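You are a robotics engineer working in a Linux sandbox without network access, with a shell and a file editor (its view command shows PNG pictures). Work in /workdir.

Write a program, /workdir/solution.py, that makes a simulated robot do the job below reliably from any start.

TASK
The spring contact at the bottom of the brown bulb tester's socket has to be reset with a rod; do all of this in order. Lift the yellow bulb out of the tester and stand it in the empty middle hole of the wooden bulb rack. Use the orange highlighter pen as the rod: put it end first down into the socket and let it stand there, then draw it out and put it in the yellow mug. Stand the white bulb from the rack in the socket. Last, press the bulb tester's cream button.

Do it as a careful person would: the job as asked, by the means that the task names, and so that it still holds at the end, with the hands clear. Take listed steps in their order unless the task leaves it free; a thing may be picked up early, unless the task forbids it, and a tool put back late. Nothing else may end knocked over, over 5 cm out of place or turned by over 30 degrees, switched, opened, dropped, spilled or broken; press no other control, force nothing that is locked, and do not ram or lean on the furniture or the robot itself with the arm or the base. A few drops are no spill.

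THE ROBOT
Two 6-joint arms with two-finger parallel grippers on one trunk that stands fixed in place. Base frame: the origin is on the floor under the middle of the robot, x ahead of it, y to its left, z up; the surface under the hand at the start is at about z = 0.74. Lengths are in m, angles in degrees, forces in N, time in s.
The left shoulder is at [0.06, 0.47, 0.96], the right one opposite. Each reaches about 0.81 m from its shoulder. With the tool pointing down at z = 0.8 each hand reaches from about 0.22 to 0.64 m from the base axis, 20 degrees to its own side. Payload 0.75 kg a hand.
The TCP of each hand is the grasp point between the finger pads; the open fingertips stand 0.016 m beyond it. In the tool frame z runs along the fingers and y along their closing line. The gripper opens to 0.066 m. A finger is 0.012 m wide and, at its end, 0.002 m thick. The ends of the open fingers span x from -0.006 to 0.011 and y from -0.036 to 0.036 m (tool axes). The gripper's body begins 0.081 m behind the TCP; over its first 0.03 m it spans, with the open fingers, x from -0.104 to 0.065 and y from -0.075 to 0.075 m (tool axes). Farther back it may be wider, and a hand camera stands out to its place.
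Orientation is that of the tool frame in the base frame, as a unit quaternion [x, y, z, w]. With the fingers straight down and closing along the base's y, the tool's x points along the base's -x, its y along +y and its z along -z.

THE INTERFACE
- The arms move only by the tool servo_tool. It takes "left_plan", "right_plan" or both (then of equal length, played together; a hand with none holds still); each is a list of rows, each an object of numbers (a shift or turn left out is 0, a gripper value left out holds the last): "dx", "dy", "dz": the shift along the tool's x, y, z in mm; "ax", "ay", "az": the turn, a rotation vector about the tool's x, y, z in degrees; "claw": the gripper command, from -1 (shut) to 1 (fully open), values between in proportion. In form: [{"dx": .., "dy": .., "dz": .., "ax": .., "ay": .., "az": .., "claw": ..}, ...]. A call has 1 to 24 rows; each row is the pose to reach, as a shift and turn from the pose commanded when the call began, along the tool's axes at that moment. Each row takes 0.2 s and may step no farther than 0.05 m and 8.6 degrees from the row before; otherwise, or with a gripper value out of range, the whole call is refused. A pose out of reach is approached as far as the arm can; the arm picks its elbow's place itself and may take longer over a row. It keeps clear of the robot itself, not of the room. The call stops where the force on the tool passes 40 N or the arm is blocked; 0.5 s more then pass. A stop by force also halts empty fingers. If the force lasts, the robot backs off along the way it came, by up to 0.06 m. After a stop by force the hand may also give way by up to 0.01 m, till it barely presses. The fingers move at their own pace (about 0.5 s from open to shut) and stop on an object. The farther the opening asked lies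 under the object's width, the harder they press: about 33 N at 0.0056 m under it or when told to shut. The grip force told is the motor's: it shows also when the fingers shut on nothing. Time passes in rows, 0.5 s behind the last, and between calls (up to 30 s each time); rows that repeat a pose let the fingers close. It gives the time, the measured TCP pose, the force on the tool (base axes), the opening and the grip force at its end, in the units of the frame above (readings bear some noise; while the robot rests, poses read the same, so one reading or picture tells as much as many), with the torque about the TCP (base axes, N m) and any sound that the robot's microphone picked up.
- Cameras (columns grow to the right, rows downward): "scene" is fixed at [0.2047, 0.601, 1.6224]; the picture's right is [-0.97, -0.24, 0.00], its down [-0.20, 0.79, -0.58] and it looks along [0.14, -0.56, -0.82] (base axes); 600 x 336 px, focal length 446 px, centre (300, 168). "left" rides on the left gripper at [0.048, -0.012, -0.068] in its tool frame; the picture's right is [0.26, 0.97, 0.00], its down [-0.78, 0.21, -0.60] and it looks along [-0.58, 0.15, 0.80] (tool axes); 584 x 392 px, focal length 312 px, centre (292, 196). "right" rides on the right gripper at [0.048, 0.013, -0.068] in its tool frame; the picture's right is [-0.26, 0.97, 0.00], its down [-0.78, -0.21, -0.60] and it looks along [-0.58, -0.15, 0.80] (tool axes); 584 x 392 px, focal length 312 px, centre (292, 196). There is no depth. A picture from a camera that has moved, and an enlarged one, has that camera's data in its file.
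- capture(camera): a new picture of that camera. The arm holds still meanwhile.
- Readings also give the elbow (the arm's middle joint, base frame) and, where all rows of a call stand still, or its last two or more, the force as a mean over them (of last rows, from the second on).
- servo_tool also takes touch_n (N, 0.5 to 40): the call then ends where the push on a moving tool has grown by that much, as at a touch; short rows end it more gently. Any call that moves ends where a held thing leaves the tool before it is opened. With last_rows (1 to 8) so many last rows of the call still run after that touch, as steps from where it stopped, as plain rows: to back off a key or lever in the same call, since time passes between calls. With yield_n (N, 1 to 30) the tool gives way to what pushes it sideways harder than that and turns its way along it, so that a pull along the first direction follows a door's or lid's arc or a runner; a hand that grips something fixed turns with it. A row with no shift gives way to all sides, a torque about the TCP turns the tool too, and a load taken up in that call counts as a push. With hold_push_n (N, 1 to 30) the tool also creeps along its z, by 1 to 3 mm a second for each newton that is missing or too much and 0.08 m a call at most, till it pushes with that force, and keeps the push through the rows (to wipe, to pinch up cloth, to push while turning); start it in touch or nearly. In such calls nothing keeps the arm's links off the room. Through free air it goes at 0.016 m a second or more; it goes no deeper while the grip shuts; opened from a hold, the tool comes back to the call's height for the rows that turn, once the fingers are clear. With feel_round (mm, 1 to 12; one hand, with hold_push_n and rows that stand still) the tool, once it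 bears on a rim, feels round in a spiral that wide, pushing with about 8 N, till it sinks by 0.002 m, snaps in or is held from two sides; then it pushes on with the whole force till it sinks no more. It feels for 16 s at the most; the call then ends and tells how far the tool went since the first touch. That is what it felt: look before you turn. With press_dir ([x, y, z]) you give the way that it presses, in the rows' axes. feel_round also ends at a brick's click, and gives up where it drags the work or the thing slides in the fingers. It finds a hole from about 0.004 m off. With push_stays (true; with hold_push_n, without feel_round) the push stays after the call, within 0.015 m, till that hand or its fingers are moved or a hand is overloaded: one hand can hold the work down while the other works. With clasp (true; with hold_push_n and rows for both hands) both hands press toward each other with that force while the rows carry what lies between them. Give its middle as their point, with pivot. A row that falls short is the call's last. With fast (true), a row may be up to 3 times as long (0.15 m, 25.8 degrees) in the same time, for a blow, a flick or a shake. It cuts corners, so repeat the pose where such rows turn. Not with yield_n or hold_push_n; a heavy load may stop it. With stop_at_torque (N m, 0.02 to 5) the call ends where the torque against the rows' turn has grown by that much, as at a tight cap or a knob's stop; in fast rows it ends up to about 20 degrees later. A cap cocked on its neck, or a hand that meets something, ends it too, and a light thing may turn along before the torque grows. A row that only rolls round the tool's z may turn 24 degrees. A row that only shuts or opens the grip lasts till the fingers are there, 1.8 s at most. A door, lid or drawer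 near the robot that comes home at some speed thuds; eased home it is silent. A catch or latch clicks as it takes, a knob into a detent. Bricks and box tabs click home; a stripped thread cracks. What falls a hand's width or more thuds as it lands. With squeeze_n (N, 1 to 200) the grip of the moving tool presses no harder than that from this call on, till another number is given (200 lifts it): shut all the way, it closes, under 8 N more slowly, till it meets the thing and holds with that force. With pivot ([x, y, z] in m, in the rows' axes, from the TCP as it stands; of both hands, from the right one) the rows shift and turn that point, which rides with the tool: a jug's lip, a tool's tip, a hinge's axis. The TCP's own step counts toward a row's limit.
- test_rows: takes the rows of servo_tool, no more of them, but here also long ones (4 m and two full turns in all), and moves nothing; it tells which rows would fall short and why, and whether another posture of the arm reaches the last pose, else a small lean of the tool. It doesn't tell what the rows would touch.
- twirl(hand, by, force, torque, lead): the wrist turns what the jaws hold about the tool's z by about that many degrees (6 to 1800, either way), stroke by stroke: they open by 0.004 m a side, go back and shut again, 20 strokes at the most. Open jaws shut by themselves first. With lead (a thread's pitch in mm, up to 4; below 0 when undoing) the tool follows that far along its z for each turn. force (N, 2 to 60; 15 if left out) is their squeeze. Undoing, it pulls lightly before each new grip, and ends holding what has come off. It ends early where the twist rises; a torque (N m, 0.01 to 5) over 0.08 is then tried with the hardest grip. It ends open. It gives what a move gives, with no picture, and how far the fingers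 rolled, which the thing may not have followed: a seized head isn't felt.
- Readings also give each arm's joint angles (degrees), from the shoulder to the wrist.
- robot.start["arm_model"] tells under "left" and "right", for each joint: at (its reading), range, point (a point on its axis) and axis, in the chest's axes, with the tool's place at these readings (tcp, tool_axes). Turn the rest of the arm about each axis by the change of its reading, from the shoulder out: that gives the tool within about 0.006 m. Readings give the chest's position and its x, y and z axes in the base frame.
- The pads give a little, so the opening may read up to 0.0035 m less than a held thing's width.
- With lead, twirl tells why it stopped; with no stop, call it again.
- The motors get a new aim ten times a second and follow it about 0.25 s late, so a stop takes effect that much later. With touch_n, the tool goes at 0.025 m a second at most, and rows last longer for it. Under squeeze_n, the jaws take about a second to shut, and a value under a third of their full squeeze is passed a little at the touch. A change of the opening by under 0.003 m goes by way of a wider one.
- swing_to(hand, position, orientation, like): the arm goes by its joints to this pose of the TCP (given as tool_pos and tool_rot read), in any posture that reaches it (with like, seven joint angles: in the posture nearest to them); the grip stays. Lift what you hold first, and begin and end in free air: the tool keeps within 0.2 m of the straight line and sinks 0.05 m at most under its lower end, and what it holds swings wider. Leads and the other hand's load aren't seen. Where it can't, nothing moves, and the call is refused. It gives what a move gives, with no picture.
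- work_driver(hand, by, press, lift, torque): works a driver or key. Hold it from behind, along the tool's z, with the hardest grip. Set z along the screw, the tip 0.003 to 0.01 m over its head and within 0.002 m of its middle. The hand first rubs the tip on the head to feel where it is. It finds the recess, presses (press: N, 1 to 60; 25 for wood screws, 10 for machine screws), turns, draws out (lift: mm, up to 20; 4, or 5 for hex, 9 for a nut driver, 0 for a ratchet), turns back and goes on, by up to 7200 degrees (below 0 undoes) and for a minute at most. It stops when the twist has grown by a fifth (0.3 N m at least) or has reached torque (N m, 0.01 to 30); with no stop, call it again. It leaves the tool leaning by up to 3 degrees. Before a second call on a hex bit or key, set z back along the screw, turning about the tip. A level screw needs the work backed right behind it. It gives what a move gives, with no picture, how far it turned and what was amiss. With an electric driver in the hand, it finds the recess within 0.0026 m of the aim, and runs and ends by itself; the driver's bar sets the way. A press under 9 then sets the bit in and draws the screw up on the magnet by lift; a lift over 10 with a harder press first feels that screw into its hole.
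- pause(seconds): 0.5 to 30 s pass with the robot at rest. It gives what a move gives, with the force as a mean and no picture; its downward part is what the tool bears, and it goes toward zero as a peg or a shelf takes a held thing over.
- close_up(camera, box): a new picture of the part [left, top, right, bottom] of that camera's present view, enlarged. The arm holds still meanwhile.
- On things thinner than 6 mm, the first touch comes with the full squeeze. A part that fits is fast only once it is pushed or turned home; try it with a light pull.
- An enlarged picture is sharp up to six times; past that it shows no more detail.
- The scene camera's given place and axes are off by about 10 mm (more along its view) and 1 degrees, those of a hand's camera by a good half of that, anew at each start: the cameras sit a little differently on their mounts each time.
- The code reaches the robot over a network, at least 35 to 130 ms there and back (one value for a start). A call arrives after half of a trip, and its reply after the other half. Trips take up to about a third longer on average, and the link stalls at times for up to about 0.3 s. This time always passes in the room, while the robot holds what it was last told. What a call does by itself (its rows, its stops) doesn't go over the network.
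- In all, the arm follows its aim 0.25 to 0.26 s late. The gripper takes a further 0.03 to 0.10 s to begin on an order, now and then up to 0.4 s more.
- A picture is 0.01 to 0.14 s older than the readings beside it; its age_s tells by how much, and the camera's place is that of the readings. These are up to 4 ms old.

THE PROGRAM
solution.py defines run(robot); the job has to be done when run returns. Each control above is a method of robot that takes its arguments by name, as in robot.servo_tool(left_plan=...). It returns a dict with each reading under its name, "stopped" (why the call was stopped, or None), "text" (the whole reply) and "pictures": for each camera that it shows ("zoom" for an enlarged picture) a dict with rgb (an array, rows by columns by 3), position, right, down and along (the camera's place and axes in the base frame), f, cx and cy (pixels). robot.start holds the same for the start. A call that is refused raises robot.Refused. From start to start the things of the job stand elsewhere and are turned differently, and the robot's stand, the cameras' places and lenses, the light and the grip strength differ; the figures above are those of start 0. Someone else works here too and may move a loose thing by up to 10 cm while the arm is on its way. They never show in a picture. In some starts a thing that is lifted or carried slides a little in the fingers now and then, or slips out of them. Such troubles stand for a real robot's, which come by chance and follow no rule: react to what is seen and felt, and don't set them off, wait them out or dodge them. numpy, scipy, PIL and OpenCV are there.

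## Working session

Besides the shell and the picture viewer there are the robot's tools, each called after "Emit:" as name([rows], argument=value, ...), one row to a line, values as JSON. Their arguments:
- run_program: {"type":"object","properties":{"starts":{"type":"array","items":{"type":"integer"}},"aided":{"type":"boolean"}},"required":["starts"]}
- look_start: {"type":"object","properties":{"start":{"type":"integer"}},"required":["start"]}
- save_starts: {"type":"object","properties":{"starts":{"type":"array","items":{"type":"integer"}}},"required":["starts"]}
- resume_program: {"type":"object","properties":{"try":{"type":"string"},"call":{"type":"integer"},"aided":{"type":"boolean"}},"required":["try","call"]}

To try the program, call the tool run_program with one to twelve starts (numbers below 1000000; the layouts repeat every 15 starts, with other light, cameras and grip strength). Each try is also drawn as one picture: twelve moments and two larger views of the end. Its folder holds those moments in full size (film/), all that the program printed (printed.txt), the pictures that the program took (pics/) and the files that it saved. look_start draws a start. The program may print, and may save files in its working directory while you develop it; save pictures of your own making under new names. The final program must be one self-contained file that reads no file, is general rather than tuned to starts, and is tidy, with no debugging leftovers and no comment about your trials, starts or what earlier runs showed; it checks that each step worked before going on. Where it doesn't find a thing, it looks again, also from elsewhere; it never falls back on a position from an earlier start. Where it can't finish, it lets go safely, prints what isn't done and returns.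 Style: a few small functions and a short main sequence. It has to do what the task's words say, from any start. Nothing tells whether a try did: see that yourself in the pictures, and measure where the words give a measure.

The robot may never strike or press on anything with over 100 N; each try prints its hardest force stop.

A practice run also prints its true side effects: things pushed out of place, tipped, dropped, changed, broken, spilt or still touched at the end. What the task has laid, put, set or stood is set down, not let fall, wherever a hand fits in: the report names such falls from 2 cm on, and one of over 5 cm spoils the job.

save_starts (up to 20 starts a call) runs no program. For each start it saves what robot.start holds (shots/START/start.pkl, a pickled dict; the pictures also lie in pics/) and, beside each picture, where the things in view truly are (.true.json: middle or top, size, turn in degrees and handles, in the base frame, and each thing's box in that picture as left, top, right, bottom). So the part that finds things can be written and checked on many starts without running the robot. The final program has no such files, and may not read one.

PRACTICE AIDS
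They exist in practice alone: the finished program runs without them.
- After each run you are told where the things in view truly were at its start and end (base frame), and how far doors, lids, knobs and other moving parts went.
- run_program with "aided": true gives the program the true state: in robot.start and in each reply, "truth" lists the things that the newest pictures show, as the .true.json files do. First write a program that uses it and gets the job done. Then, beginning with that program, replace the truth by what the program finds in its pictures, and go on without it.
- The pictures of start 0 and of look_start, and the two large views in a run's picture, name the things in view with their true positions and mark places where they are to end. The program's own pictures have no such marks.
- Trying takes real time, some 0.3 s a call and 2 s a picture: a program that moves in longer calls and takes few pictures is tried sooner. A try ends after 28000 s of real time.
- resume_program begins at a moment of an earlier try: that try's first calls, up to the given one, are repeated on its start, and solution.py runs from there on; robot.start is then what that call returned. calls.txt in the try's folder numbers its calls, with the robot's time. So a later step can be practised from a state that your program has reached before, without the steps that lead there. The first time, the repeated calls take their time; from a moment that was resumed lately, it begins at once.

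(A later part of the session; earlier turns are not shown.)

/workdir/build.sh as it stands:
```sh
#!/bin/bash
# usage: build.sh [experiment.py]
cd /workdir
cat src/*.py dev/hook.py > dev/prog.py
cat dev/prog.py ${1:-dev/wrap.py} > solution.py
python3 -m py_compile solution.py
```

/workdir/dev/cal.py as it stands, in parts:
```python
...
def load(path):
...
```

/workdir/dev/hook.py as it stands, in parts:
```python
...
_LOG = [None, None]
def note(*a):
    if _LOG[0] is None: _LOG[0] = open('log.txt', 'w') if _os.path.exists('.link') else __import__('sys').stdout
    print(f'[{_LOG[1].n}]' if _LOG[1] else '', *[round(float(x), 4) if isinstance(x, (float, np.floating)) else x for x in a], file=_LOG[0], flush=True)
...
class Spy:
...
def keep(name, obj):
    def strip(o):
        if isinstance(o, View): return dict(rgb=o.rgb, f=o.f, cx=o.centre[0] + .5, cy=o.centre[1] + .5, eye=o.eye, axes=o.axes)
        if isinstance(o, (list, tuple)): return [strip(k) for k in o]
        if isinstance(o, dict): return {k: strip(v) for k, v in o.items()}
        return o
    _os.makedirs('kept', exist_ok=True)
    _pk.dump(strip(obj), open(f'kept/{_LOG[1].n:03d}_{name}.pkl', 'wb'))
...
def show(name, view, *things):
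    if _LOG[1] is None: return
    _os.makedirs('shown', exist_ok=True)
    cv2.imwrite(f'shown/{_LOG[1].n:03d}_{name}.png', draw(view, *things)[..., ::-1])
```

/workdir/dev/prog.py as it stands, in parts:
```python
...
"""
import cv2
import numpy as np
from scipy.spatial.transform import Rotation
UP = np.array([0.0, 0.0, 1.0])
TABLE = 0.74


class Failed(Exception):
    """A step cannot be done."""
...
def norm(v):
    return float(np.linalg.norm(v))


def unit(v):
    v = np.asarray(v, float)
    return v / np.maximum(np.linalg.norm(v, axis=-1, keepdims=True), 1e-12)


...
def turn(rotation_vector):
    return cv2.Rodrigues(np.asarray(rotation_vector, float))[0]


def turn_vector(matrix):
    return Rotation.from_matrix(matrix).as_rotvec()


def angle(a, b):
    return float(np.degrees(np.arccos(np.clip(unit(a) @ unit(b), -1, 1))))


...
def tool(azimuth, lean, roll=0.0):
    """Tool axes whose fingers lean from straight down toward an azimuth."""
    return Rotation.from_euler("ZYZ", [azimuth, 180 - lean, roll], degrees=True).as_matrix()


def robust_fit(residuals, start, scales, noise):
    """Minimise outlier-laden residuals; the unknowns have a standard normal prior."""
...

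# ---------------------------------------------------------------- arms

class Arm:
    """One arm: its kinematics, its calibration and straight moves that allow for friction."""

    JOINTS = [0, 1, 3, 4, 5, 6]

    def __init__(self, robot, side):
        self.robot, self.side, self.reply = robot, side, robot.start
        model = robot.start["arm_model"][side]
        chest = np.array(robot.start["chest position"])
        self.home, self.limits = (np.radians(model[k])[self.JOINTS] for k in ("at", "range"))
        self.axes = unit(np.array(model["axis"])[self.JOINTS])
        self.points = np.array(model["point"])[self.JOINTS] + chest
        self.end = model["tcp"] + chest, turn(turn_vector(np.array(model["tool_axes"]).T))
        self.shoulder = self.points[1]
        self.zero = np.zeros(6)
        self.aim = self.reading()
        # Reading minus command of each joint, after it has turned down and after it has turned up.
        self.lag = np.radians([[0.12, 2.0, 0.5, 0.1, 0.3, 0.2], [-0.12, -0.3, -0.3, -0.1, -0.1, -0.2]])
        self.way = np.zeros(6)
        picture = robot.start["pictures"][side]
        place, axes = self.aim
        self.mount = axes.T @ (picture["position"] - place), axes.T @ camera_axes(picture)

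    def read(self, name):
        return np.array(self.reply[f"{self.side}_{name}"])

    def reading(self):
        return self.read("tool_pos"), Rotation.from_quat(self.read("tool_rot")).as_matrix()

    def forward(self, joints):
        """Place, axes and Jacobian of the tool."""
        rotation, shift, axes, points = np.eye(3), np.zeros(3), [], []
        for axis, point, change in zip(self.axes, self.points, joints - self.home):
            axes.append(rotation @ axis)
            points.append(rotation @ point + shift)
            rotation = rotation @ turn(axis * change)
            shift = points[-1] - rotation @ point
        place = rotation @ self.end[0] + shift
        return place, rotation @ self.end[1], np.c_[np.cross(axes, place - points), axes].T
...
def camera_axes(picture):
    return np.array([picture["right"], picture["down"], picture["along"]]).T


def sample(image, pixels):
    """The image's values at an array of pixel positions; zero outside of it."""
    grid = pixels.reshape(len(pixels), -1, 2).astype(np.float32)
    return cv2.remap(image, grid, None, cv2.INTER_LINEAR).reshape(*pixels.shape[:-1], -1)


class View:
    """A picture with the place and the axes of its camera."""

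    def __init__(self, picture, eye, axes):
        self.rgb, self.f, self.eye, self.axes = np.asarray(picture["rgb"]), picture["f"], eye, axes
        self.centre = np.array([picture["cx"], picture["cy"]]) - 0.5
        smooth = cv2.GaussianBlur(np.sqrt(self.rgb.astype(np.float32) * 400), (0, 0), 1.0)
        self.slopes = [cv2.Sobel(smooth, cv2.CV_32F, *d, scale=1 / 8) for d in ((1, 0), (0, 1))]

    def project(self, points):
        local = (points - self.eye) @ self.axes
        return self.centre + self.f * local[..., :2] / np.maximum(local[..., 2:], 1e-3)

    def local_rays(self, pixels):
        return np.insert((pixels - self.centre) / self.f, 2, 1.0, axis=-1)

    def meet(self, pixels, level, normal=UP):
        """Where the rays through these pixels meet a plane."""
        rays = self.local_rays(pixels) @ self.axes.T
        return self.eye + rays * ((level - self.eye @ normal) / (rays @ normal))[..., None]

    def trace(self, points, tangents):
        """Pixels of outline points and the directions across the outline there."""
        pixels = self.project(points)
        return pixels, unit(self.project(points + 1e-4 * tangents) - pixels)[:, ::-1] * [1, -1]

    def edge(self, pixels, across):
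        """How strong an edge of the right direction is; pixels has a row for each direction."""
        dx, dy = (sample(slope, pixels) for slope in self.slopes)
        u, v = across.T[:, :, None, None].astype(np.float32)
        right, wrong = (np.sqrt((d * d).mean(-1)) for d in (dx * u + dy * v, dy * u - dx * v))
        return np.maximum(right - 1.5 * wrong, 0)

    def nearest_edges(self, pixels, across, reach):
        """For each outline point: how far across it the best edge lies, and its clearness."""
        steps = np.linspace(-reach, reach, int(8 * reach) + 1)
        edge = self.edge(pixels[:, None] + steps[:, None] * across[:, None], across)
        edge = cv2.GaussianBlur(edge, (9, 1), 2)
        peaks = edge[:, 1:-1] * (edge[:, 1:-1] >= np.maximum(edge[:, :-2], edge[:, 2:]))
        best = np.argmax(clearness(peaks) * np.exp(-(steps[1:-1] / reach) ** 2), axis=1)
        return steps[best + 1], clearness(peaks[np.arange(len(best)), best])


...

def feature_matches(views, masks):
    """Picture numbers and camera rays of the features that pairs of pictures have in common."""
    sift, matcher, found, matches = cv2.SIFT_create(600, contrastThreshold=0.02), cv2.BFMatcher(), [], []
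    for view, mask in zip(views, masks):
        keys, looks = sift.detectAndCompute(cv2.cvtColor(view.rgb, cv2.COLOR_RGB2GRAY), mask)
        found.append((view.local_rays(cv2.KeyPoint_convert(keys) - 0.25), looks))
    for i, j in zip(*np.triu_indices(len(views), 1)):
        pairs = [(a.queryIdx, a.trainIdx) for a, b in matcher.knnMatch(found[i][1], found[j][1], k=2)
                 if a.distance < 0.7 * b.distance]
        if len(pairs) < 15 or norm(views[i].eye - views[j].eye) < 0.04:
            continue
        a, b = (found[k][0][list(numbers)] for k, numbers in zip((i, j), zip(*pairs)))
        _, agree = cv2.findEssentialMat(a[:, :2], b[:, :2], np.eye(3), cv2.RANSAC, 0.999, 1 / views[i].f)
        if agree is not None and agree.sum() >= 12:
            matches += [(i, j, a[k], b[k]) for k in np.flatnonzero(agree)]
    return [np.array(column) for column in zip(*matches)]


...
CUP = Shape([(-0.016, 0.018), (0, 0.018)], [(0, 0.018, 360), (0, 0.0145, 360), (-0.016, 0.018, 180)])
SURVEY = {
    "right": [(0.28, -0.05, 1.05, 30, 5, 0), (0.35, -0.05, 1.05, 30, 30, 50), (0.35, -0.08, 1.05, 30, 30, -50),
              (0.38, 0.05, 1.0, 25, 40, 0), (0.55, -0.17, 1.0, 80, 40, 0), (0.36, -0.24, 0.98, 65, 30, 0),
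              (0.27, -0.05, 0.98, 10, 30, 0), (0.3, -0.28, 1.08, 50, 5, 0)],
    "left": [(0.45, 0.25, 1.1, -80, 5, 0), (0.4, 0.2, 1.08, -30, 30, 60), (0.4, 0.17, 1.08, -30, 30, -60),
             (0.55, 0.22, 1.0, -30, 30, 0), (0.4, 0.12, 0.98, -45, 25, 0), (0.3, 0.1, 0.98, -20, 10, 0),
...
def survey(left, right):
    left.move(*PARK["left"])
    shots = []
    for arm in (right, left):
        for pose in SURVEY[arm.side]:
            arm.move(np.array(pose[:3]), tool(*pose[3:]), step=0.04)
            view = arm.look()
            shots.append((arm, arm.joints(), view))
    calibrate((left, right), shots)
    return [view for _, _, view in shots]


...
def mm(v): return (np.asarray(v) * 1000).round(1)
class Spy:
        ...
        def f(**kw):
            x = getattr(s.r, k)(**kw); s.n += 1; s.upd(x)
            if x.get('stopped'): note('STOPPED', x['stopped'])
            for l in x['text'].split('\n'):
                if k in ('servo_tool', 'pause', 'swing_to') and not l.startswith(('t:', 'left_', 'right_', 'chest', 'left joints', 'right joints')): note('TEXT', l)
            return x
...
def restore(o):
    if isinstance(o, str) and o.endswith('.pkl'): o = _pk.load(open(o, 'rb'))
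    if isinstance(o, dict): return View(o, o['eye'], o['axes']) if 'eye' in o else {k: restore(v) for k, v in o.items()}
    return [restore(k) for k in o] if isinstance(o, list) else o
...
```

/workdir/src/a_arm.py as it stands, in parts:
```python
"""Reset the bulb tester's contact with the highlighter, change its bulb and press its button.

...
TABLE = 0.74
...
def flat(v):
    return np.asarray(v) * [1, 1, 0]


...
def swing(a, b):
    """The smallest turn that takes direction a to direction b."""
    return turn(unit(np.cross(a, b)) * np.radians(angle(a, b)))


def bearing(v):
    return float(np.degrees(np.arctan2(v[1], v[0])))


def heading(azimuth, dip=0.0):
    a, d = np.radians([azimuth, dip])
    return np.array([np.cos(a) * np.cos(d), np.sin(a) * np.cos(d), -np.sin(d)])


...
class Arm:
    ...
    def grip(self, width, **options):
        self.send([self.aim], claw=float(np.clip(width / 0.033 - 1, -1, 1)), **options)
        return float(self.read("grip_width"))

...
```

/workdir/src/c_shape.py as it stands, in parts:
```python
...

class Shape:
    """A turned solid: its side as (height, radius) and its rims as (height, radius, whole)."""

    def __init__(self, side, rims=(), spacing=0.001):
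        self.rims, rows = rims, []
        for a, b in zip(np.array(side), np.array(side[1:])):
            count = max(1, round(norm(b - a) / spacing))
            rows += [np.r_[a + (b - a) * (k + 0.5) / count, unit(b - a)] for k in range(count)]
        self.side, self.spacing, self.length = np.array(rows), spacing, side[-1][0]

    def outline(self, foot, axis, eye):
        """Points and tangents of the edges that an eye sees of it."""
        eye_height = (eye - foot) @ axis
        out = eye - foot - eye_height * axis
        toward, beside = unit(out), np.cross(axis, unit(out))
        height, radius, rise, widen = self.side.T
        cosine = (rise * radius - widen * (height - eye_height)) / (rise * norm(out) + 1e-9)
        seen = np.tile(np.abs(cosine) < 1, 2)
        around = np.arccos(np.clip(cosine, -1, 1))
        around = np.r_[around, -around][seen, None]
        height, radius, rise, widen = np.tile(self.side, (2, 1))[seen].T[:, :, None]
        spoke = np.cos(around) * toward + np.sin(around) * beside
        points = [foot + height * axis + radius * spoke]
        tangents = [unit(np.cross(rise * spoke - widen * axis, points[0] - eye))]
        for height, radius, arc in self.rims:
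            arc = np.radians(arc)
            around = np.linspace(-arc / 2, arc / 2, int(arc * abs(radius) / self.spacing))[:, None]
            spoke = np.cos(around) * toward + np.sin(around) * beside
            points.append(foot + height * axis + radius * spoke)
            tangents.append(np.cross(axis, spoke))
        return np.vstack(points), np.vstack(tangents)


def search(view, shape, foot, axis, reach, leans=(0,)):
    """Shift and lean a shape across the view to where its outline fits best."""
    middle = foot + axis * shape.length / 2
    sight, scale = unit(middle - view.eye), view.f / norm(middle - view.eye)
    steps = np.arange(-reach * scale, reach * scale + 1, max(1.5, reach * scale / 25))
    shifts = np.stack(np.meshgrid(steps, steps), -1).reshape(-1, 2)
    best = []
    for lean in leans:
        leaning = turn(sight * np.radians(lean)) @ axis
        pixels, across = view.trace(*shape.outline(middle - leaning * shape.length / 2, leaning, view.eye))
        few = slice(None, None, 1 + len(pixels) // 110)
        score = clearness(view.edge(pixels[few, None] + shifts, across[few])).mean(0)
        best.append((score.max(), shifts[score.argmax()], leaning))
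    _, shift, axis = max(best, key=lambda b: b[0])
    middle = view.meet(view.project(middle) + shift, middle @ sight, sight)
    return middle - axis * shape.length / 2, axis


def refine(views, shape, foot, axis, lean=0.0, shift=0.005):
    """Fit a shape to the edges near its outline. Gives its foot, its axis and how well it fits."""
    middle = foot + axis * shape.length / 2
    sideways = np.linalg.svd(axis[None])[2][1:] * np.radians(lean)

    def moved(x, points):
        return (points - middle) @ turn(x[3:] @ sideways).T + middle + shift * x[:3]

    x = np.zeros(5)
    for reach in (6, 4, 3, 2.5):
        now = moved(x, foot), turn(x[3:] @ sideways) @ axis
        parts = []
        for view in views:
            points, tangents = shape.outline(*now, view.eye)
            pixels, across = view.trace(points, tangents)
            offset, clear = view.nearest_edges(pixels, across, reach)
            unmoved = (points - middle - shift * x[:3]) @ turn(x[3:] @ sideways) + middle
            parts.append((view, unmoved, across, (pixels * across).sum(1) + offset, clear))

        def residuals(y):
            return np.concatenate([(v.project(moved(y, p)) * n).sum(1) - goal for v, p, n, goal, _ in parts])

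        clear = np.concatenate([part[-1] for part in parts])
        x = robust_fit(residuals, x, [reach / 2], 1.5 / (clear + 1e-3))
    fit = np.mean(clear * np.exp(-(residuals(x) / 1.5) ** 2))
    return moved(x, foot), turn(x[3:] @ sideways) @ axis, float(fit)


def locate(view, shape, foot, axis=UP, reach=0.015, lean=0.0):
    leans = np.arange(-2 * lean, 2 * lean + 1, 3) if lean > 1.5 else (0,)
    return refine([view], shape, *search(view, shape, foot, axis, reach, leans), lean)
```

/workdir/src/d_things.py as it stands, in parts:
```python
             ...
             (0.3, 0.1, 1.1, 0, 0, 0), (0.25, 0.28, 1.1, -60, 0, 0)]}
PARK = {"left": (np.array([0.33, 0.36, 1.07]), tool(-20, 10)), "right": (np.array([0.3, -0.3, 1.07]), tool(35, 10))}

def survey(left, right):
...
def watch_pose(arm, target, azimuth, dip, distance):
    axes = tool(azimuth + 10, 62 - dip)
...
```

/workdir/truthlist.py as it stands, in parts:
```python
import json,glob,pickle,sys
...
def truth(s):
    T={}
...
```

View /workdir/view/a.png

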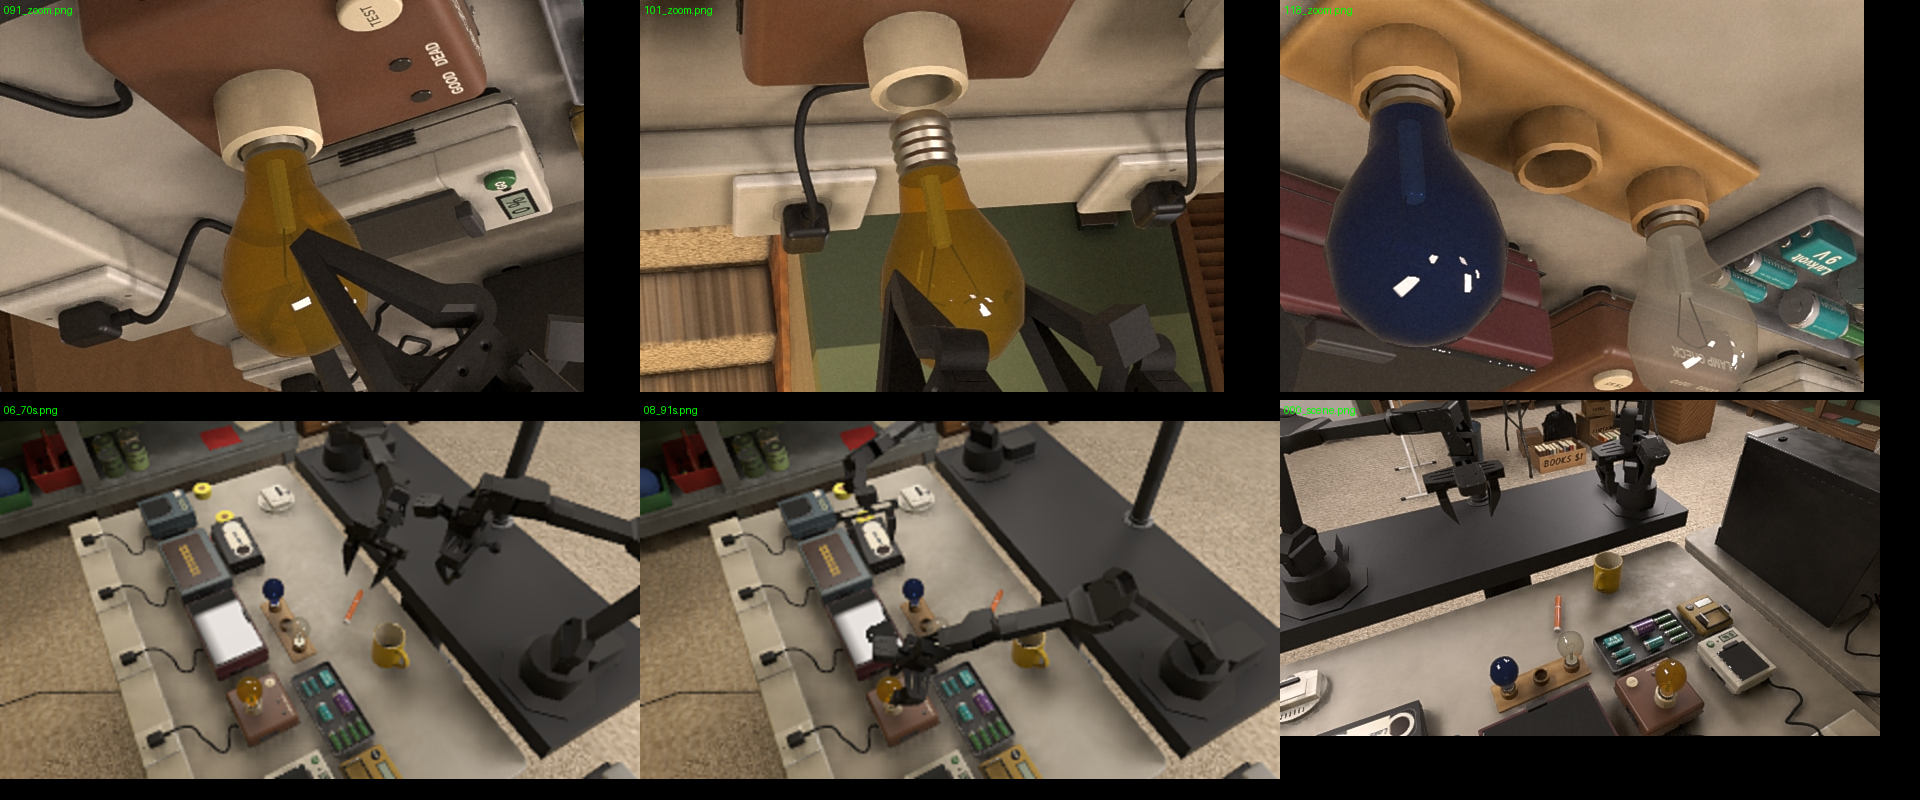

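```bash
cd /workdir && mkdir -p old && cp -r src old/src1 && python3 - <<'EOF'
s=open('src/a_arm.py').read()
head=s[:s.index('# ---------------------------------------------------------------- arms')]
arm='''# ---------------------------------------------------------------- arms

class Arm:
    """One arm: its kinematics, its calibration and moves that allow for the joints' friction."""

    LIMITS = np.array([[-170, -90, 8, -170, 10, -170], [170, 78, 160, 170, 122, 170]])

    def __init__(self, robot, side, readings):
        self.robot, self.side, self.readings = robot, side, readings
        model = robot.start["arm_model"][side]
        points = np.array(model["point"][1::2] + [model["tcp"]]) + robot.start["chest position"]
        self.shoulder, self.links = points[0], np.linalg.norm(np.diff(points, axis=0), axis=1)
        self.zero, self.way = np.zeros(6), np.zeros(6)
        # How far the command must be ahead of each joint to turn it down, and to turn it up.
        self.lead = np.radians([[-0.12, -2.0, -0.5, -0.1, -0.3, -0.2], [0.12, 0.3, 0.3, 0.1, 0.1, 0.2]])
        place, axes = self.aim = self.reading()
        picture = robot.start["pictures"][side]
        self.mount = (picture["position"] - place) @ axes, axes.T @ camera_axes(picture)

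    def read(self, name):
        return np.array(self.readings[f"{self.side}_{name}"])

    def reading(self):
        return self.read("tool_pos"), Rotation.from_quat(self.read("tool_rot")).as_matrix()

    def forward(self, joints):
        upper, fore = (turn(joints[0] * UP) @ turn([0, pitch, 0]) for pitch in np.cumsum(joints[1:3]))
        axes = fore @ turn(joints[3] * UP) @ turn([0, joints[4], 0]) @ turn(joints[5] * UP)
        return self.shoulder + self.links @ [upper[:, 2], fore[:, 2], axes[:, 2]], axes

    def inverse(self, place, axes):
        """Joint angles for a pose, elbow up; the elbow is straight where it is out of reach."""
        a, b, hand = self.links
        wrist = place - hand * axes[:, 2] - self.shoulder
        yaw = np.arctan2(wrist[1], wrist[0])
        bend = np.arccos(np.clip((wrist @ wrist - a * a - b * b) / (2 * a * b), -1, 1))
        pitch = np.radians(angle(wrist, UP)) - np.arctan2(b * np.sin(bend), a + b * np.cos(bend))
        m = (turn(yaw * UP) @ turn([0, pitch + bend, 0])).T @ axes
        return np.r_[yaw, pitch, bend, np.arctan2([m[1, 2], norm(m[:2, 2]), m[2, 1]], [m[0, 2], m[2, 2], -m[2, 0]])]

    def room(self, joints):
        """How many degrees these joint angles are from their limits."""
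        return ((np.degrees(joints - self.zero) - self.LIMITS) * [[1], [-1]]).min()

    def joints(self):
        return self.inverse(*self.reading()) + self.zero

    def pose(self):
        return self.forward(self.joints())

    def send(self, poses, claw=None, **options):
        """Command these poses, one to a row. False if the call was stopped or fell short."""
        for first in range(0, len(poses), 24):
            place, axes = self.aim
            rows = []
            for p, a in poses[first:first + 24]:
                row = np.r_[1000 * (p - place) @ axes, np.degrees(turn_vector(axes.T @ a))]
                rows.append(dict(zip(("dx", "dy", "dz", "ax", "ay", "az"), row.tolist())))
                if claw is not None:
                    rows[-1]["claw"] = claw
            self.readings.update(self.robot.servo_tool(**{f"{self.side}_plan": rows}, **options))
            self.aim = p, a
            if self.readings["stopped"] or "out of reach" in self.readings["text"]:
                self.aim = self.reading()
                return False
        return True

    def follow(self, path, **options):
        """Go along joint angles, commanding each joint ahead by what friction holds it back."""
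        if self.room(path[-1]) < 0:
            raise Failed(f"the {self.side} hand does not reach that far")
        lead = self.inverse(*self.aim) + self.zero - path[0]
        poses = [self.aim]
        for before, joints in zip(path, path[1:]):
            way = np.where(np.abs(joints - before) > 5e-4, np.sign(joints - before), self.way)
            lead = np.where(way != self.way, np.where(way < 0, *self.lead), lead)
            self.way = way
            poses += between(poses[-1], self.forward(joints + lead - self.zero), 0.045, 8)
        return self.send(poses[1:], **options)

    def move(self, place, axes, step=0.008, **options):
        """Go straight to a pose."""
        poses = between(self.pose(), (place, axes), step, 4)
        return self.follow([self.joints()] + [self.inverse(*pose) for pose in poses], **options)

    def travel(self, place, axes, step=0.035):
        """Go to a pose by turning all joints evenly."""
        first, last = self.joints(), self.inverse(place, axes)
        count = max(norm(place - self.pose()[0]) / step, norm(last - first) / (4 * step))
        return self.follow(np.linspace(first, last, int(count) + 2))

    def grip(self, width, **options):
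        self.send([self.aim], claw=float(np.clip(2 * width / OPEN - 1, -1, 1)), **options)

    def wait(self, seconds):
        self.readings.update(self.robot.pause(seconds=seconds))

    def camera(self, joints):
        place, axes = self.forward(joints)
        return place + axes @ self.mount[0], axes @ self.mount[1]

    def look(self, at=None, span=0.16):
        """A picture from this hand; with a point, one enlarged to so many metres around it."""
        self.wait(0.5)
        eye, axes = self.camera(self.joints())
        if at is not None:
            whole = View(self.robot.start["pictures"][self.side], eye, axes)
            half = whole.size / 2 * np.clip(whole.f * span / norm(at - eye) / whole.size[1], 1 / 6, 0.9)
            middle = np.clip(whole.project(at), half, whole.size - half)
            box = [int(v) for v in np.r_[middle - half, middle + half]]
            return View(self.robot.close_up(camera=self.side, box=box)["pictures"]["zoom"], eye, axes)
        return View(self.robot.capture(camera=self.side)["pictures"][self.side], eye, axes)


def between(first, last, metres, degrees):
    """Poses from just after the first to the last, in steps no longer than given."""
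    twist = turn_vector(last[1] @ first[1].T)
    count = int(max(norm(last[0] - first[0]) / metres, np.degrees(norm(twist)) / degrees)) + 1
    return [(first[0] + part * (last[0] - first[0]), turn(part * twist) @ first[1])
            for part in np.arange(1, count + 1) / count]


'''
open('src/a_arm.py','w').write(head.replace("TABLE = 0.74\n","TABLE = 0.74\nOPEN = 0.066\n").replace("import cv2\n","from functools import cached_property\n\nimport cv2\n")+arm)

s=open('src/b_view.py').read()
a=s.index('class View'); b=s.index('def feature_matches')
view='''class View:
    """A picture with the place and the axes of its camera."""

    WAYS = 16

    def __init__(self, picture, eye, axes):
        self.rgb, self.f, self.eye, self.axes = np.asarray(picture["rgb"]), picture["f"], eye, axes
        self.centre = np.array([picture["cx"], picture["cy"]]) - 0.5
        self.size = np.array(self.rgb.shape[1::-1])

    @cached_property
    def slopes(self):
        smooth = cv2.GaussianBlur(np.sqrt(self.rgb.astype(np.float32) * 400), (0, 0), 1.0)
        return [cv2.Sobel(smooth, cv2.CV_32F, *d, scale=1 / 8) for d in ((1, 0), (0, 1))]

    @cached_property
    def edges(self):
        """For each direction, how clear an edge across it lies at or next to each pixel."""
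        ways = np.arange(self.WAYS, dtype=np.float32) * np.pi / self.WAYS
        maps = [cv2.dilate(clearness(*self.slopes, np.cos(way), np.sin(way)), None) for way in ways]
        return [np.pad(edges[1:-1, 1:-1], 1, constant_values=0.3) for edges in maps]

    def project(self, points):
        local = (points - self.eye) @ self.axes
        return self.centre + self.f * local[..., :2] / np.maximum(local[..., 2:], 1e-3)

    def local_rays(self, pixels):
        return np.insert((pixels - self.centre) / self.f, 2, 1.0, axis=-1)

    def meet(self, pixels, level, normal=UP):
        """Where the rays through these pixels meet a plane."""
        rays = self.local_rays(pixels) @ self.axes.T
        return self.eye + rays * ((level - self.eye @ normal) / (rays @ normal))[..., None]

    def trace(self, points, tangents):
        """Pixels of outline points and the directions across the outline there."""
        pixels = self.project(points)
        return pixels, unit(self.project(points + 1e-4 * tangents) - pixels)[:, ::-1] * [1, -1]

    def votes(self, pixels, across, reach):
        """How well an outline lies on edges, for each shift of it by up to so many pixels."""
        ways = np.rint(np.arctan2(across[:, 1], across[:, 0]) * self.WAYS / np.pi).astype(int) % self.WAYS
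        size = (2 * reach + 1,) * 2
        return sum(cv2.getRectSubPix(self.edges[w], size, p) for w, p in zip(ways, pixels.tolist())) / len(ways)

    def nearest_edges(self, pixels, across, reach):
        """For each outline point: how far across it the best edge lies, and its clearness."""
        steps = np.linspace(-reach, reach, int(8 * reach) + 1)
        slopes = [sample(slope, pixels[:, None] + steps[:, None] * across[:, None]) for slope in self.slopes]
        edge = cv2.GaussianBlur(clearness(*slopes, *across.T[:, :, None, None]), (9, 1), 2)
        peaks = edge[:, 1:-1] * (edge[:, 1:-1] >= np.maximum(edge[:, :-2], edge[:, 2:]))
        best = np.argmax(peaks * np.exp(-(steps[1:-1] / reach) ** 2), axis=1)
        return steps[best + 1], peaks[np.arange(len(best)), best]


def clearness(dx, dy, u, v):
    """From 0 to 1: how clearly the colour changes in the direction (u, v), and in no other."""
    right, wrong = (np.sqrt(np.einsum("...c,...c", d, d) / 3) for d in (dx * u + dy * v, dy * u - dx * v))
    edge = np.maximum(right - 1.5 * wrong, 0)
    return edge / (edge + 2)


'''
open('src/b_view.py','w').write(s[:a]+view+s[b:])

s=open('src/c_shape.py').read()
a=s.index('class Shape'); b=s.index('    def outline'); c=s.index('def search'); d=s.index('def refine'); e=s.index('def locate')
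new=s[:a]+'''class Shape:
    """A turned solid, in mm: its side as (height, radius), its rims as (height, radius, arc).

    A rim's arc faces the eye; with a radius below zero it lies on the far side.
    """

    def __init__(self, side, rims=(), spacing=1.0):
        rows = []
        for a, b in zip(np.array(side), np.array(side[1:])):
            count = max(1, round(norm(b - a) / spacing))
            rows += [np.r_[(a + (b - a) * (k + 0.5) / count) / 1000, unit(b - a)] for k in range(count)]
        self.side = np.array(rows)
        self.rims = [(h / 1000, r / 1000, np.linspace(-arc / 2, arc / 2, int(arc * abs(r) / spacing))[:, None])
                     for h, r, arc in np.reshape(rims, (-1, 3)) * [1, 1, np.pi / 180]]

    def outline(self, origin, axis, eye):
        """Points and tangents of the edges that an eye sees of it."""
        eye_height = (eye - origin) @ axis
        out = eye - origin - eye_height * axis
        toward, beside = unit(out), np.cross(axis, unit(out))
        height, radius, rise, widen = self.side.T
        cosine = (rise * radius - widen * (height - eye_height)) / (rise * norm(out) + 1e-9)
        seen = np.tile(np.abs(cosine) < 1, 2)
        around = np.arccos(np.clip(cosine, -1, 1))
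        around = np.r_[around, -around][seen, None]
        height, radius, rise, widen = np.tile(self.side, (2, 1))[seen].T[:, :, None]
        spoke = np.cos(around) * toward + np.sin(around) * beside
        points = [origin + height * axis + radius * spoke]
        tangents = [unit(np.cross(rise * spoke - widen * axis, points[0] - eye))]
        for height, radius, around in self.rims:
            spoke = np.cos(around) * toward + np.sin(around) * beside
            points.append(origin + height * axis + radius * spoke)
            tangents.append(np.cross(axis, spoke))
        return np.vstack(points), np.vstack(tangents)


def spread(reach, step):
    return np.arange(-round(reach / step), round(reach / step) + 1) * step


def search(view, shape, origin, axis, reach, lean):
    """Shift a shape, and lean it across the view, to where its outline fits best."""
    sight, distance = unit(origin - view.eye), norm(origin - view.eye)
    span, found = int(reach * view.f / distance) + 1, []
    for depth in spread(reach, 100 * distance ** 2 / view.f):
        for leaning in spread(lean, 3):
            pose = origin + depth * sight, turn(sight * np.radians(leaning)) @ axis
            pixels, across = view.trace(*shape.outline(*pose, view.eye))
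            _, score, _, shift = cv2.minMaxLoc(view.votes(pixels[::2], across[::2], span))
            found.append((score, np.array(shift) - span, *pose))
    _, shift, origin, axis = max(found, key=lambda f: f[0])
    return view.meet(view.project(origin) + shift, origin @ sight, sight), axis


def refine(views, shape, origin, axis, lean):
    """Fit a shape to the edges near its outline. Gives its origin, its axis and how well it fits."""
    sideways = np.linalg.svd(axis[None])[2][1:] * np.radians(lean)

    def moved(x, points):
        return (points - origin) @ turn(x[3:] @ sideways).T + origin + 0.005 * x[:3]

    x = np.zeros(5)
    for reach in (6, 4, 3, 2.5):
        now = moved(x, origin), turn(x[3:] @ sideways) @ axis
        parts = []
        for view in views:
            points, tangents = shape.outline(*now, view.eye)
            pixels, across = view.trace(points, tangents)
            offset, clear = view.nearest_edges(pixels, across, reach)
            unmoved = (points - now[0]) @ turn(x[3:] @ sideways) + origin
            parts.append((view, unmoved, across, (pixels * across).sum(1) + offset, clear))

        def residuals(y):
            return np.concatenate([(v.project(moved(y, p)) * n).sum(1) - goal for v, p, n, goal, _ in parts])

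        clear = np.concatenate([part[-1] for part in parts])
        x = robust_fit(residuals, x, [reach / 2], 1.5 / (clear + 1e-3))
    fit = np.mean(clear * np.exp(-(residuals(x) / 1.5) ** 2))
    return moved(x, origin), turn(x[3:] @ sideways) @ axis, float(fit)


def locate(views, shape, origin, axis=UP, reach=0.015, lean=0.0):
    """Find a shape within so many metres and degrees of a pose: in each view, then in all."""
    found = [search(view, shape, origin, axis, reach, lean) for view in views]
    weights = [np.eye(3) - 0.99 * np.outer(*[unit(origin - view.eye)] * 2) for view in views]
    origin, axis = sum(np.array(pose) @ weight for pose, weight in zip(found, weights)) @ np.linalg.inv(sum(weights))
    return refine(views, shape, origin, unit(axis), lean / 3)


'''
open('src/c_shape.py','w').write(new)

s=open('src/d_things.py').read()
a=s.index('SURVEY =')
open('src/d_things.py','w').write('''# ---------------------------------------------------------------- the things

BULB = Shape([(-52, 12.6), (-36.4, 14.9), (-14.5, 26.6), (0, 29.8), (15, 25.8), (26, 15), (30, 0)])
PEN = Shape([(-61, 8.2), (61, 8.2)], [(-61, 8.2, 360), (61, 8.2, 360)])
SOCKET = Shape([(-26.8, 20.85), (-2, 20.85), (0, 17.6)],
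               [(0, 17.6, 360), (-2, 20.85, 180), (-26.8, 20.85, 170), (-2.1, -14.6, 170)])
CUP = Shape([(-18, 18.8), (0, 18.8)], [(0, 18.8, 360), (0, 14.1, 360), (-18, 18.8, 170)])
MUG = Shape([(-70, 39), (0, 39)], [(0, 39, 360)], spacing=1.5)
BUTTON = Shape([(-6, 11), (0, 11)], [(0, 11, 360), (-6, 11, 170)], spacing=0.5)

'''+s[a:].replace("arm.move(np.array(pose[:3]), tool(*pose[3:]), step=0.04)","arm.travel(np.array(pose[:3]), tool(*pose[3:]))").replace("left.move(","left.travel("))
EOF
echo 'def run(robot): pass' > dev/none.py; ./build.sh dev/none.py
cat > dev/t13.py <<'EOF'
import sys,glob,pickle,time; sys.path.insert(0,'/workdir/dev')
from prog import *
class Rb: pass
def arms(s):
    r=Rb(); r.start=pickle.load(open(f'/workdir/shots/{s}/start.pkl','rb')); rd=dict(r.start)
    return Arm(r,'left',rd),Arm(r,'right',rd)
if __name__=='__main__':
  for A in arms(0):
    print(A.links,np.degrees(A.joints()),A.read('joint angles'),A.pose()[0]-A.reading()[0])
    for p in SURVEY[A.side]:
        j=A.inverse(np.array(p[:3]),tool(*p[3:])); print(np.degrees(j).round(),A.room(j).round())
  K=sorted(glob.glob('/workdir/runs/006_start5/kept/*'))
  def get(n): return [restore(k) for k in K if k.endswith('_'+n+'.pkl')]
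  for v,S in get('grasp'):
    t=time.time(); o,a,fit=locate([v],BULB,S+.078*UP,lean=6); print(mm(o-S),a,fit,time.time()-t)
  vs=[x[0] for x in get('lifted')]
  for v in vs:
    o,a,fit=locate([v],SOCKET,S+.024*UP); print(mm(o-S),fit); v.eye=v.eye+S+.024*UP-o
  o,a,fit=locate(vs,BULB,S+.115*UP,lean=12); print(mm(o-.078*a-S),a,fit)
EOF
python3 dev/t13.py
```

```text
[0.3058 0.3    0.1997] [-49.2901  13.5587  64.2423  -0.0491 102.8454 -49.1861] [ 49.3   2.3   0.   75.6   0.  102.8  49.2] [0. 0. 0.]
[-28.  28.  48.  -4. 100.  51.] 22.0
[-41.   7.  85.   6.  59.  47.] 49.0
[-45.  11.  81.   8.  60. -77.] 50.0
[-26.  30.  69.  -2.  50.   5.] 40.0
[-46.  22.  84.   1.  49.  -1.] 39.0
[-60.  23.  79.   7.  70. -42.] 52.0
[-57.  29.  46.   0. 104. -57.] 18.0
[-45.  -5.  89.  -0.  97.  15.] 25.0
[0.3058 0.3    0.1998] [60.9478 31.4826 53.4903 -0.0335 95.7951 60.9446] [61.  20.3  0.  64.7  0.  95.8 60.9] [-0. -0.  0.]
[63. 32. 53. -3. 91. 33.] 31.0
[ 61.  24.  70. -17.  62.  86.] 52.0
[ 59.  19.  77. -16.  59. -16.] 49.0
[ 66.  43.  52. -31.  56.  52.] 35.0
[ 20.  41.  56.  38.  65. -70.] 37.0
[ 28.   3. 109.  25.  46. -50.] 36.0
[ 74.  25.  81. -30.  63.  76.] 53.0
[ 38.  -2.  89.   1.  88. -12.] 34.0
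[10.8 -2.8 78.8] [ 0.0176 -0.0099  0.9998] 0.6018059679719218 0.09796524047851562
[11.2 -2.7 78.9] [ 0.0174 -0.0125  0.9998] 0.5706316208803881 0.0961465835571289
[10.7 -2.4 78.4] [ 0.0132 -0.0068  0.9999] 0.5677628536235063 0.10529422760009766
[10.4 -2.3 79.5] [ 0.0117 -0.0047  0.9999] 0.5745101502950896 0.12660884857177734
[10.  -2.3 78.6] [-0.0068 -0.0014  1.    ] 0.5110663145354567 0.1460108757019043
[ 9.9 -2.5 78.8] [-0.0025 -0.0002  1.    ] 0.49939556832090565 0.14360928535461426
[ 5.1 -2.3 30.4] 0.7049460364137312
[ 2.9  1.8 31.6] 0.7591961519167411
[-1.8 -3.9 33.1] [0.0156 0.0394 0.9991] 0.4192311524726123
```

```bash
cd /workdir && python3 - <<'EOF'
s=open('src/d_things.py').read()
a=s.index('SURVEY =')
open('src/d_things.py','w').write(s[:a]+'''
@dataclass(eq=False)
class Thing:
    """Something round, and where it was last seen. A hole's origin is the middle of its rim."""

    name: str
    shape: Shape
    depth: float            # from the origin down to its foot or floor
    radius: float
    hold: float = 0.0       # from the origin up to where it is gripped
    sides: tuple = ()       # from where to watch it, in degrees off the right arm's direction
    origin: object = None
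    axis: object = field(default_factory=UP.copy)

    def foot(self):
        return self.origin - self.depth * self.axis

    def lies(self):
        return self.axis[2] < 0.5

    def handle(self):
        """Where the TCP goes to grip it, with the fingertips no lower than what it lies on."""
        return self.origin + self.hold * self.axis + self.lies() * max(0, TIP - self.radius) * UP

    def spot(self, views, reach=0.015, lean=0.0):
        """Look for it near where it is believed to be."""
        origin, axis, fit = locate(views, self.shape, self.origin, self.axis, reach, lean)
        spotted(self, views, origin, axis, fit, reach, lean)
        if fit > 0.2:
            self.origin, self.axis = origin, axis
        return fit > 0.2


'''+s[a:].replace("[0.3, -0.3, 1.07]), tool(35, 10)","[0.33, -0.38, 1.07]), tool(20, 10)"))
s=open('src/a_arm.py').read()
open('src/a_arm.py','w').write(s.replace("from functools","from dataclasses import dataclass, field\nfrom functools").replace("OPEN = 0.066\n","OPEN, TIP = 0.066, 0.016\n"))
EOF
cat > src/f_plan.py <<'EOF'
# ---------------------------------------------------------------- choosing hand poses

HAND = np.array([(x, y, z) for z, back, front, side in [
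    (-0.02, -0.012, 0.018, 0.042), (-0.05, -0.022, 0.028, 0.052), (-0.081, -0.104, 0.065, 0.075),
    (-0.11, -0.104, 0.065, 0.075), (-0.16, -0.04, 0.04, 0.04), (-0.22, -0.04, 0.04, 0.04)]
    for x in np.linspace(back, front, 7) for y in np.linspace(-side, side, 7)])
HIGH = 1.0


def awkwardness(arm, place, axes, others):
    """Grows as a pose nears the arm's limits, the table, the robot's beam or other things."""
    joints = [arm.inverse(place + lift * UP, axes) for lift in (0, 0.05)]
    points = place + HAND @ axes.T
    gaps = [np.min(points[:, 2] - np.where(points[:, 0] < 0.17, 0.84, TABLE))]
    gaps += [np.linalg.norm(points - t.origin, axis=1).min() - t.radius for t in others]
    room, gap = min(map(arm.room, joints)), min(gaps)
    if room <= 0 or gap <= 0:
        return np.inf
    return 10 / room + 0.01 / gap + 8 * axes[2, 1] ** 2 + 0.2 * joints[0][3] ** 2


def best_axes(arm, place, axis, tilt, others):
    """The handiest tool axes round a thing's axis, with the fingers at this angle to it."""
    choices = [swing(UP, axis) @ tool(azimuth, tilt) for azimuth in range(0, 360, 6)]
    return min(((awkwardness(arm, place, axes, others), axes) for axes in choices), key=lambda c: c[0])


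def above(arm, place, axes):
    """The pose at travelling height over a place, drawn in as far as the arm's reach asks."""
    place = flat(place) + HIGH * UP
    while arm.inverse(place, axes)[2] < np.radians(20):
        place = place + 0.005 * unit(flat(arm.shoulder - place))
    return place, axes


EOF
cat > src/g_job.py <<'EOF'
# ---------------------------------------------------------------- the work

class Bench:
    def __init__(self, robot):
        readings = dict(robot.start)
        self.left, self.right = Arm(robot, "left", readings), Arm(robot, "right", readings)
        self.yellow, self.white, self.blue = (Thing(f"{c} bulb", BULB, 0.078, 0.03) for c in ("yellow", "white", "blue"))
        self.pen = Thing("highlighter", PEN, 0.061, 0.0085, hold=0.042)
        self.socket = Thing("socket", SOCKET, 0.024, 0.014, sides=((-30, 22, 0.43), (27, 22, 0.43)))
        self.cup = Thing("rack's middle hole", CUP, 0.016, 0.014, sides=((-44, 30, 0.36), (6, 30, 0.36)))
        self.mug = Thing("mug", MUG, 0.085, 0.039, sides=((-3, 28, 0.4), (40, 28, 0.4)))
        self.button = Thing("button", BUTTON, 0.003, 0.011)
        self.held = None

    def others(self, thing, hole=None):
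        return [t for t in (self.yellow, self.white, self.blue, self.mug) if t not in (thing, hole)]

    def rise(self):
        self.left.move(*above(self.left, *self.left.pose()), step=0.02)

    def go_over(self, place, axes):
        self.right.travel(*PARK["right"])
        self.left.travel(*above(self.left, place, axes))

    def choose_grip(self, thing, hole):
        """Tool axes for taking a thing and for setting it into a hole."""
        seat, choices = hole.foot() + (thing.depth + thing.hold) * UP, []
        ends = [thing.axis, -thing.axis] if thing.lies() and thing is self.pen else [thing.axis]
        for tilt in range(60, 91, 6) if thing.lies() else range(35, 48, 3):
            there = best_axes(self.left, seat, UP, tilt, self.others(thing, hole))
            for thing.axis in ends:
                here = best_axes(self.left, thing.handle(), thing.axis, tilt, self.others(thing))
                choices.append((here[0] + there[0], thing.axis, here[1], there[1], tilt))
        cost, thing.axis, taking, setting, tilt = min(choices, key=lambda c: c[0])
        note('grip', cost, tilt, np.degrees(self.left.inverse(thing.handle(), taking)).round(), np.degrees(self.left.inverse(seat, setting)).round())
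        if cost == np.inf:
            raise Failed(f"the hand cannot get at the {thing.name}")
        return taking, setting

    def holds(self, thing):
        return abs(self.left.read("grip_width") - 2 * thing.radius) < 0.008

    def take(self, thing, axes):
        left = self.left
        left.grip(2 * thing.radius + 0.028)
        self.go_over(thing.handle() - 0.08 * axes[:, 2], axes)
        for back in (0.08, 0.04):
            left.move(thing.handle() - back * axes[:, 2], axes, step=0.012)
            if not thing.spot([left.look()], lean=6):
                return False
        for _ in range(2):
            left.move(thing.handle(), axes)
            note('take miss', mm(left.pose()[0] - thing.handle()), left.read('wrist_force'))
        left.grip(0, squeeze_n=20)
        place, axes = left.pose()
        self.held = ((thing.origin - place) @ axes) * [1, 0, 1], unit(thing.axis @ axes * [1, 0, 1])
        note('width', left.read('grip_width'), self.held)
        left.move(place + 0.05 * UP, axes, step=0.006)
        self.rise()
        return self.holds(thing)

    def watch(self, thing, hole, order=1):
        """See from two sides how the held thing stands against the hole."""
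        views = []
        for side, dip, distance in hole.sides[::order]:
            middle = hole.origin + 0.045 * UP
            self.right.travel(*watch_pose(self.right, middle, bearing(middle - self.right.shoulder) + side, dip, distance))
            view = self.right.look(middle, 0.17)
            seen = replace(hole)
            if not seen.spot([view]):
                return False
            place, axes = self.left.pose()
            view.eye, view.axes = (view.eye + hole.origin - seen.origin - place) @ axes, axes.T @ view.axes
            views.append(view)
        seen = replace(thing, origin=self.held[0], axis=self.held[1])
        if not seen.spot(views, lean=15):
            return False
        self.held = seen.origin, seen.axis
        thing.origin, thing.axis = place + axes @ seen.origin, axes @ seen.axis
        note('watch', mm(thing.foot() - hole.origin), angle(thing.axis, UP), 'true', true_offset(thing, hole), 'held', mm(seen.origin), seen.axis, self.left.read('wrist_force'))
        return True

    def bring(self, thing, foot, axes, **options):
        """Hold the thing upright with its foot at a place."""
        axes = swing(axes @ self.held[1], UP) @ axes
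        self.left.move(foot + thing.depth * UP - axes @ self.held[0], axes, **options)

    def put(self, thing, hole, axes, off=0):
        left = self.left
        self.go_over(hole.origin, axes)
        self.bring(thing, hole.origin + 0.025 * UP, axes, step=0.012)
        self.watch(thing, hole, -1)
        self.bring(thing, hole.origin + off + 0.008 * UP, axes, step=0.004)
        self.watch(thing, hole, 1)
        self.bring(thing, hole.origin + off + 0.003 * UP, axes, step=0.004)
        self.bring(thing, hole.foot() + off, axes, step=0.004)
        self.watch(thing, hole, -1)
        left.grip(OPEN)
        place, axes = left.pose()
        left.move(place - 0.06 * axes[:, 2], axes)
        self.rise()
        self.right.look(hole.origin + 0.045 * UP, 0.17)
        note('placed', true_offset(thing, hole))


EOF
sed -i 's/import dataclass, field/import dataclass, field, replace/' src/a_arm.py
cat >> dev/hook.py <<'EOF'
TN = {'yellow bulb': 'yellow light bulb', 'white bulb': 'white light bulb', 'blue bulb': 'blue light bulb', 'highlighter': 'highlighter', 'socket': 'bulb tester socket', "rack's middle hole": 'bulb rack middle cup', 'mug': 'mug', 'button': 'bulb tester test button'}
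def true_pose(name, T=None):
    t = (T or _LOG[1].T).get(TN[name])
    if t is None: return None
    if 'bulb' in name: return np.array(t['centre']) + .024 * UP, UP
    if name == 'highlighter': return np.array(t['centre']), heading(t['yaw'])
    if name == 'socket': return np.array(t['top']) + .024 * UP, UP
    if name == 'mug': return np.array(t['centre']) - .019 * heading(t['yaw']) + .048 * UP, UP
    if name == 'button': return np.array(t['handles'][0]), UP
    return np.array(t['top']) + .016 * UP, UP
def true_offset(thing, hole):
    t = _LOG[1].T.get(TN[thing.name]); h = true_pose(hole.name)
    return t and h and (mm(t['centre'] - h[0] - UP * (.054 if 'bulb' in thing.name else .061)).tolist(), t.get('tilt'))
def spotted(thing, views, origin, axis, fit, reach, lean):
    if _LOG[1] is None: return
    note('  spot', thing.name, len(views), mm(origin - thing.origin), round(angle(axis, thing.axis), 1), round(fit, 2))
    tag = thing.name.split()[0].strip("'s")
    _LOG.append(0)
    keep(f'{len(_LOG):03d}_spot_' + tag, dict(views=views, name=thing.name, prior=(thing.origin, thing.axis), got=(origin, axis, fit), reach=reach, lean=lean, T=dict(_LOG[1].T)))
    for k, v in enumerate(views[:2]): show(f'{tag}{k}', v, (thing.shape, origin, axis))
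_send = Arm.send
def _logged_send(self, poses, claw=None, **o):
    b = self.inverse(*self.aim), self.inverse(*self.reading()), self.readings['t']
    r = _send(self, poses, claw, **o)
    if self.side == 'left':
        with open('motion.pkl', 'ab') as f: _pk.dump((_LOG[1].n, b, [self.inverse(*p) for p in poses], self.inverse(*self.reading()), self.readings['t'], self.read('wrist_force'), claw), f)
    return r
Arm.send = _logged_send
EOF
cat > dev/e2.py <<'EOF'
def run(robot):
    robot = Spy(robot); b = Bench(robot); L, R = b.left, b.right
    views = survey(L, R); keep('survey', [views, dict(robot.T)])
    for t in (b.yellow, b.white, b.blue, b.pen, b.socket, b.cup, b.mug, b.button): t.origin, t.axis = true_pose(t.name)
    def transfer(t, h):
        a, s = b.choose_grip(t, h)
        if not b.take(t, a): raise Failed('take')
        b.put(t, h, s)
    transfer(b.yellow, b.cup)
    R.travel(*PARK['right']); L.travel(np.array([.25, .1, 1.0]), tool(-60, 0))
    keep('pen', [L.look(), dict(robot.T)]); b.pen.origin, b.pen.axis = true_pose('highlighter')
    b.pen.spot([L.look(b.pen.origin)], lean=6)
    transfer(b.pen, b.socket)
    vs = []
    for side, dip, dist in b.socket.sides:
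        m = b.socket.origin + .045 * UP
        R.travel(*watch_pose(R, m, bearing(m - R.shoulder) + side, dip, dist)); vs.append(R.look(m, .17))
    b.pen.origin, b.pen.axis = b.socket.foot() + .061 * UP, UP
    b.pen.spot(vs, reach=.03, lean=30); note(robot.T['highlighter'], b.pen.origin, b.pen.axis)
    b.mug.origin = true_pose('mug')[0]
    transfer(b.pen, b.mug)
    transfer(b.white, b.socket)
    A = tool(bearing(b.button.origin - L.shoulder), 36); z = A[:, 2]
    b.go_over(b.button.origin - .08 * z, A)
    for back in (.1, .05):
        L.move(b.button.origin - back * z, A); b.button.spot([L.look()])
        L.grip(0)
    R.travel(*watch_pose(R, b.button.origin, 72, 30, .4))
    for h in (.012, .004, 0, -.003, -.006, -.009, -.012):
        L.move(b.button.origin - TIP * z + h * UP, A, step=.004); R.look(b.button.origin + .03 * UP)
        note(h, mm(L.pose()[0] + TIP * z - b.button.origin), L.read('wrist_force'), robot.T[TN['button']]['now'])
    L.move(b.button.origin - TIP * z + .04 * UP, A); b.rise(); R.look(b.button.origin + .03 * UP)
EOF
./build.sh dev/e2.py; cat > dev/t14.py <<'EOF'
from t13 import *
sys.path.insert(0,'/workdir')
from truthlist import truth
for s in (0,4,5,8,10,13,14):
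    r=Rb(); r.start=pickle.load(open(f'/workdir/shots/{s}/start.pkl','rb')); b=Bench(r); T={**truth(0),**truth(s)}
    for t in (b.yellow, b.white, b.blue, b.pen, b.socket, b.cup, b.mug, b.button): t.origin, t.axis = true_pose(t.name,T)
    t0=time.time()
    for t,h in ((b.yellow,b.cup),(b.white,b.socket),(b.pen,b.socket))[(s>0)*2:]:
        for a in b.choose_grip(t,h): print(s,t.name,'az',round(bearing(a[:,2])),'lean',round(angle(a[:,2],-UP)),'y',round(a[2,1],2))
    print(time.time()-t0)
    for h in (b.socket,b.cup,b.mug)[(s>0)*2:]:
        for side,dip,dist in h.sides:
            m=h.origin+.045*UP; p=watch_pose(b.right,m,bearing(m-b.right.shoulder)+side,dip,dist); print(h.name,p[0],np.degrees(b.right.inverse(*p)).round())
EOF
python3 dev/t14.py
```

```text
 grip 5.5275 47 [-25.  62.  47. -18.  26.  24.] [-60.  75.  30.  47.  54. -75.]
0 yellow bulb az -36 lean 47 y -0.0
0 yellow bulb az -6 lean 47 y 0.0
 grip inf 35 [-41.  56.  61. -27.  33.  44.] [-32.  77.  11.  20.  63. -37.]Traceback (most recent call last):
  File "/workdir/dev/t14.py", line 9, in <module>
    for a in b.choose_grip(t,h): print(s,t.name,'az',round(bearing(a[:,2])),'lean',round(angle(a[:,2],-UP)),'y',round(a[2,1],2))
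             ~~~~~~~~~~~~~^^^^^
  File "/workdir/dev/prog.py", line 574, in choose_grip
    raise Failed(f"the hand cannot get at the {thing.name}")
prog.Failed: the hand cannot get at the white bulb
```

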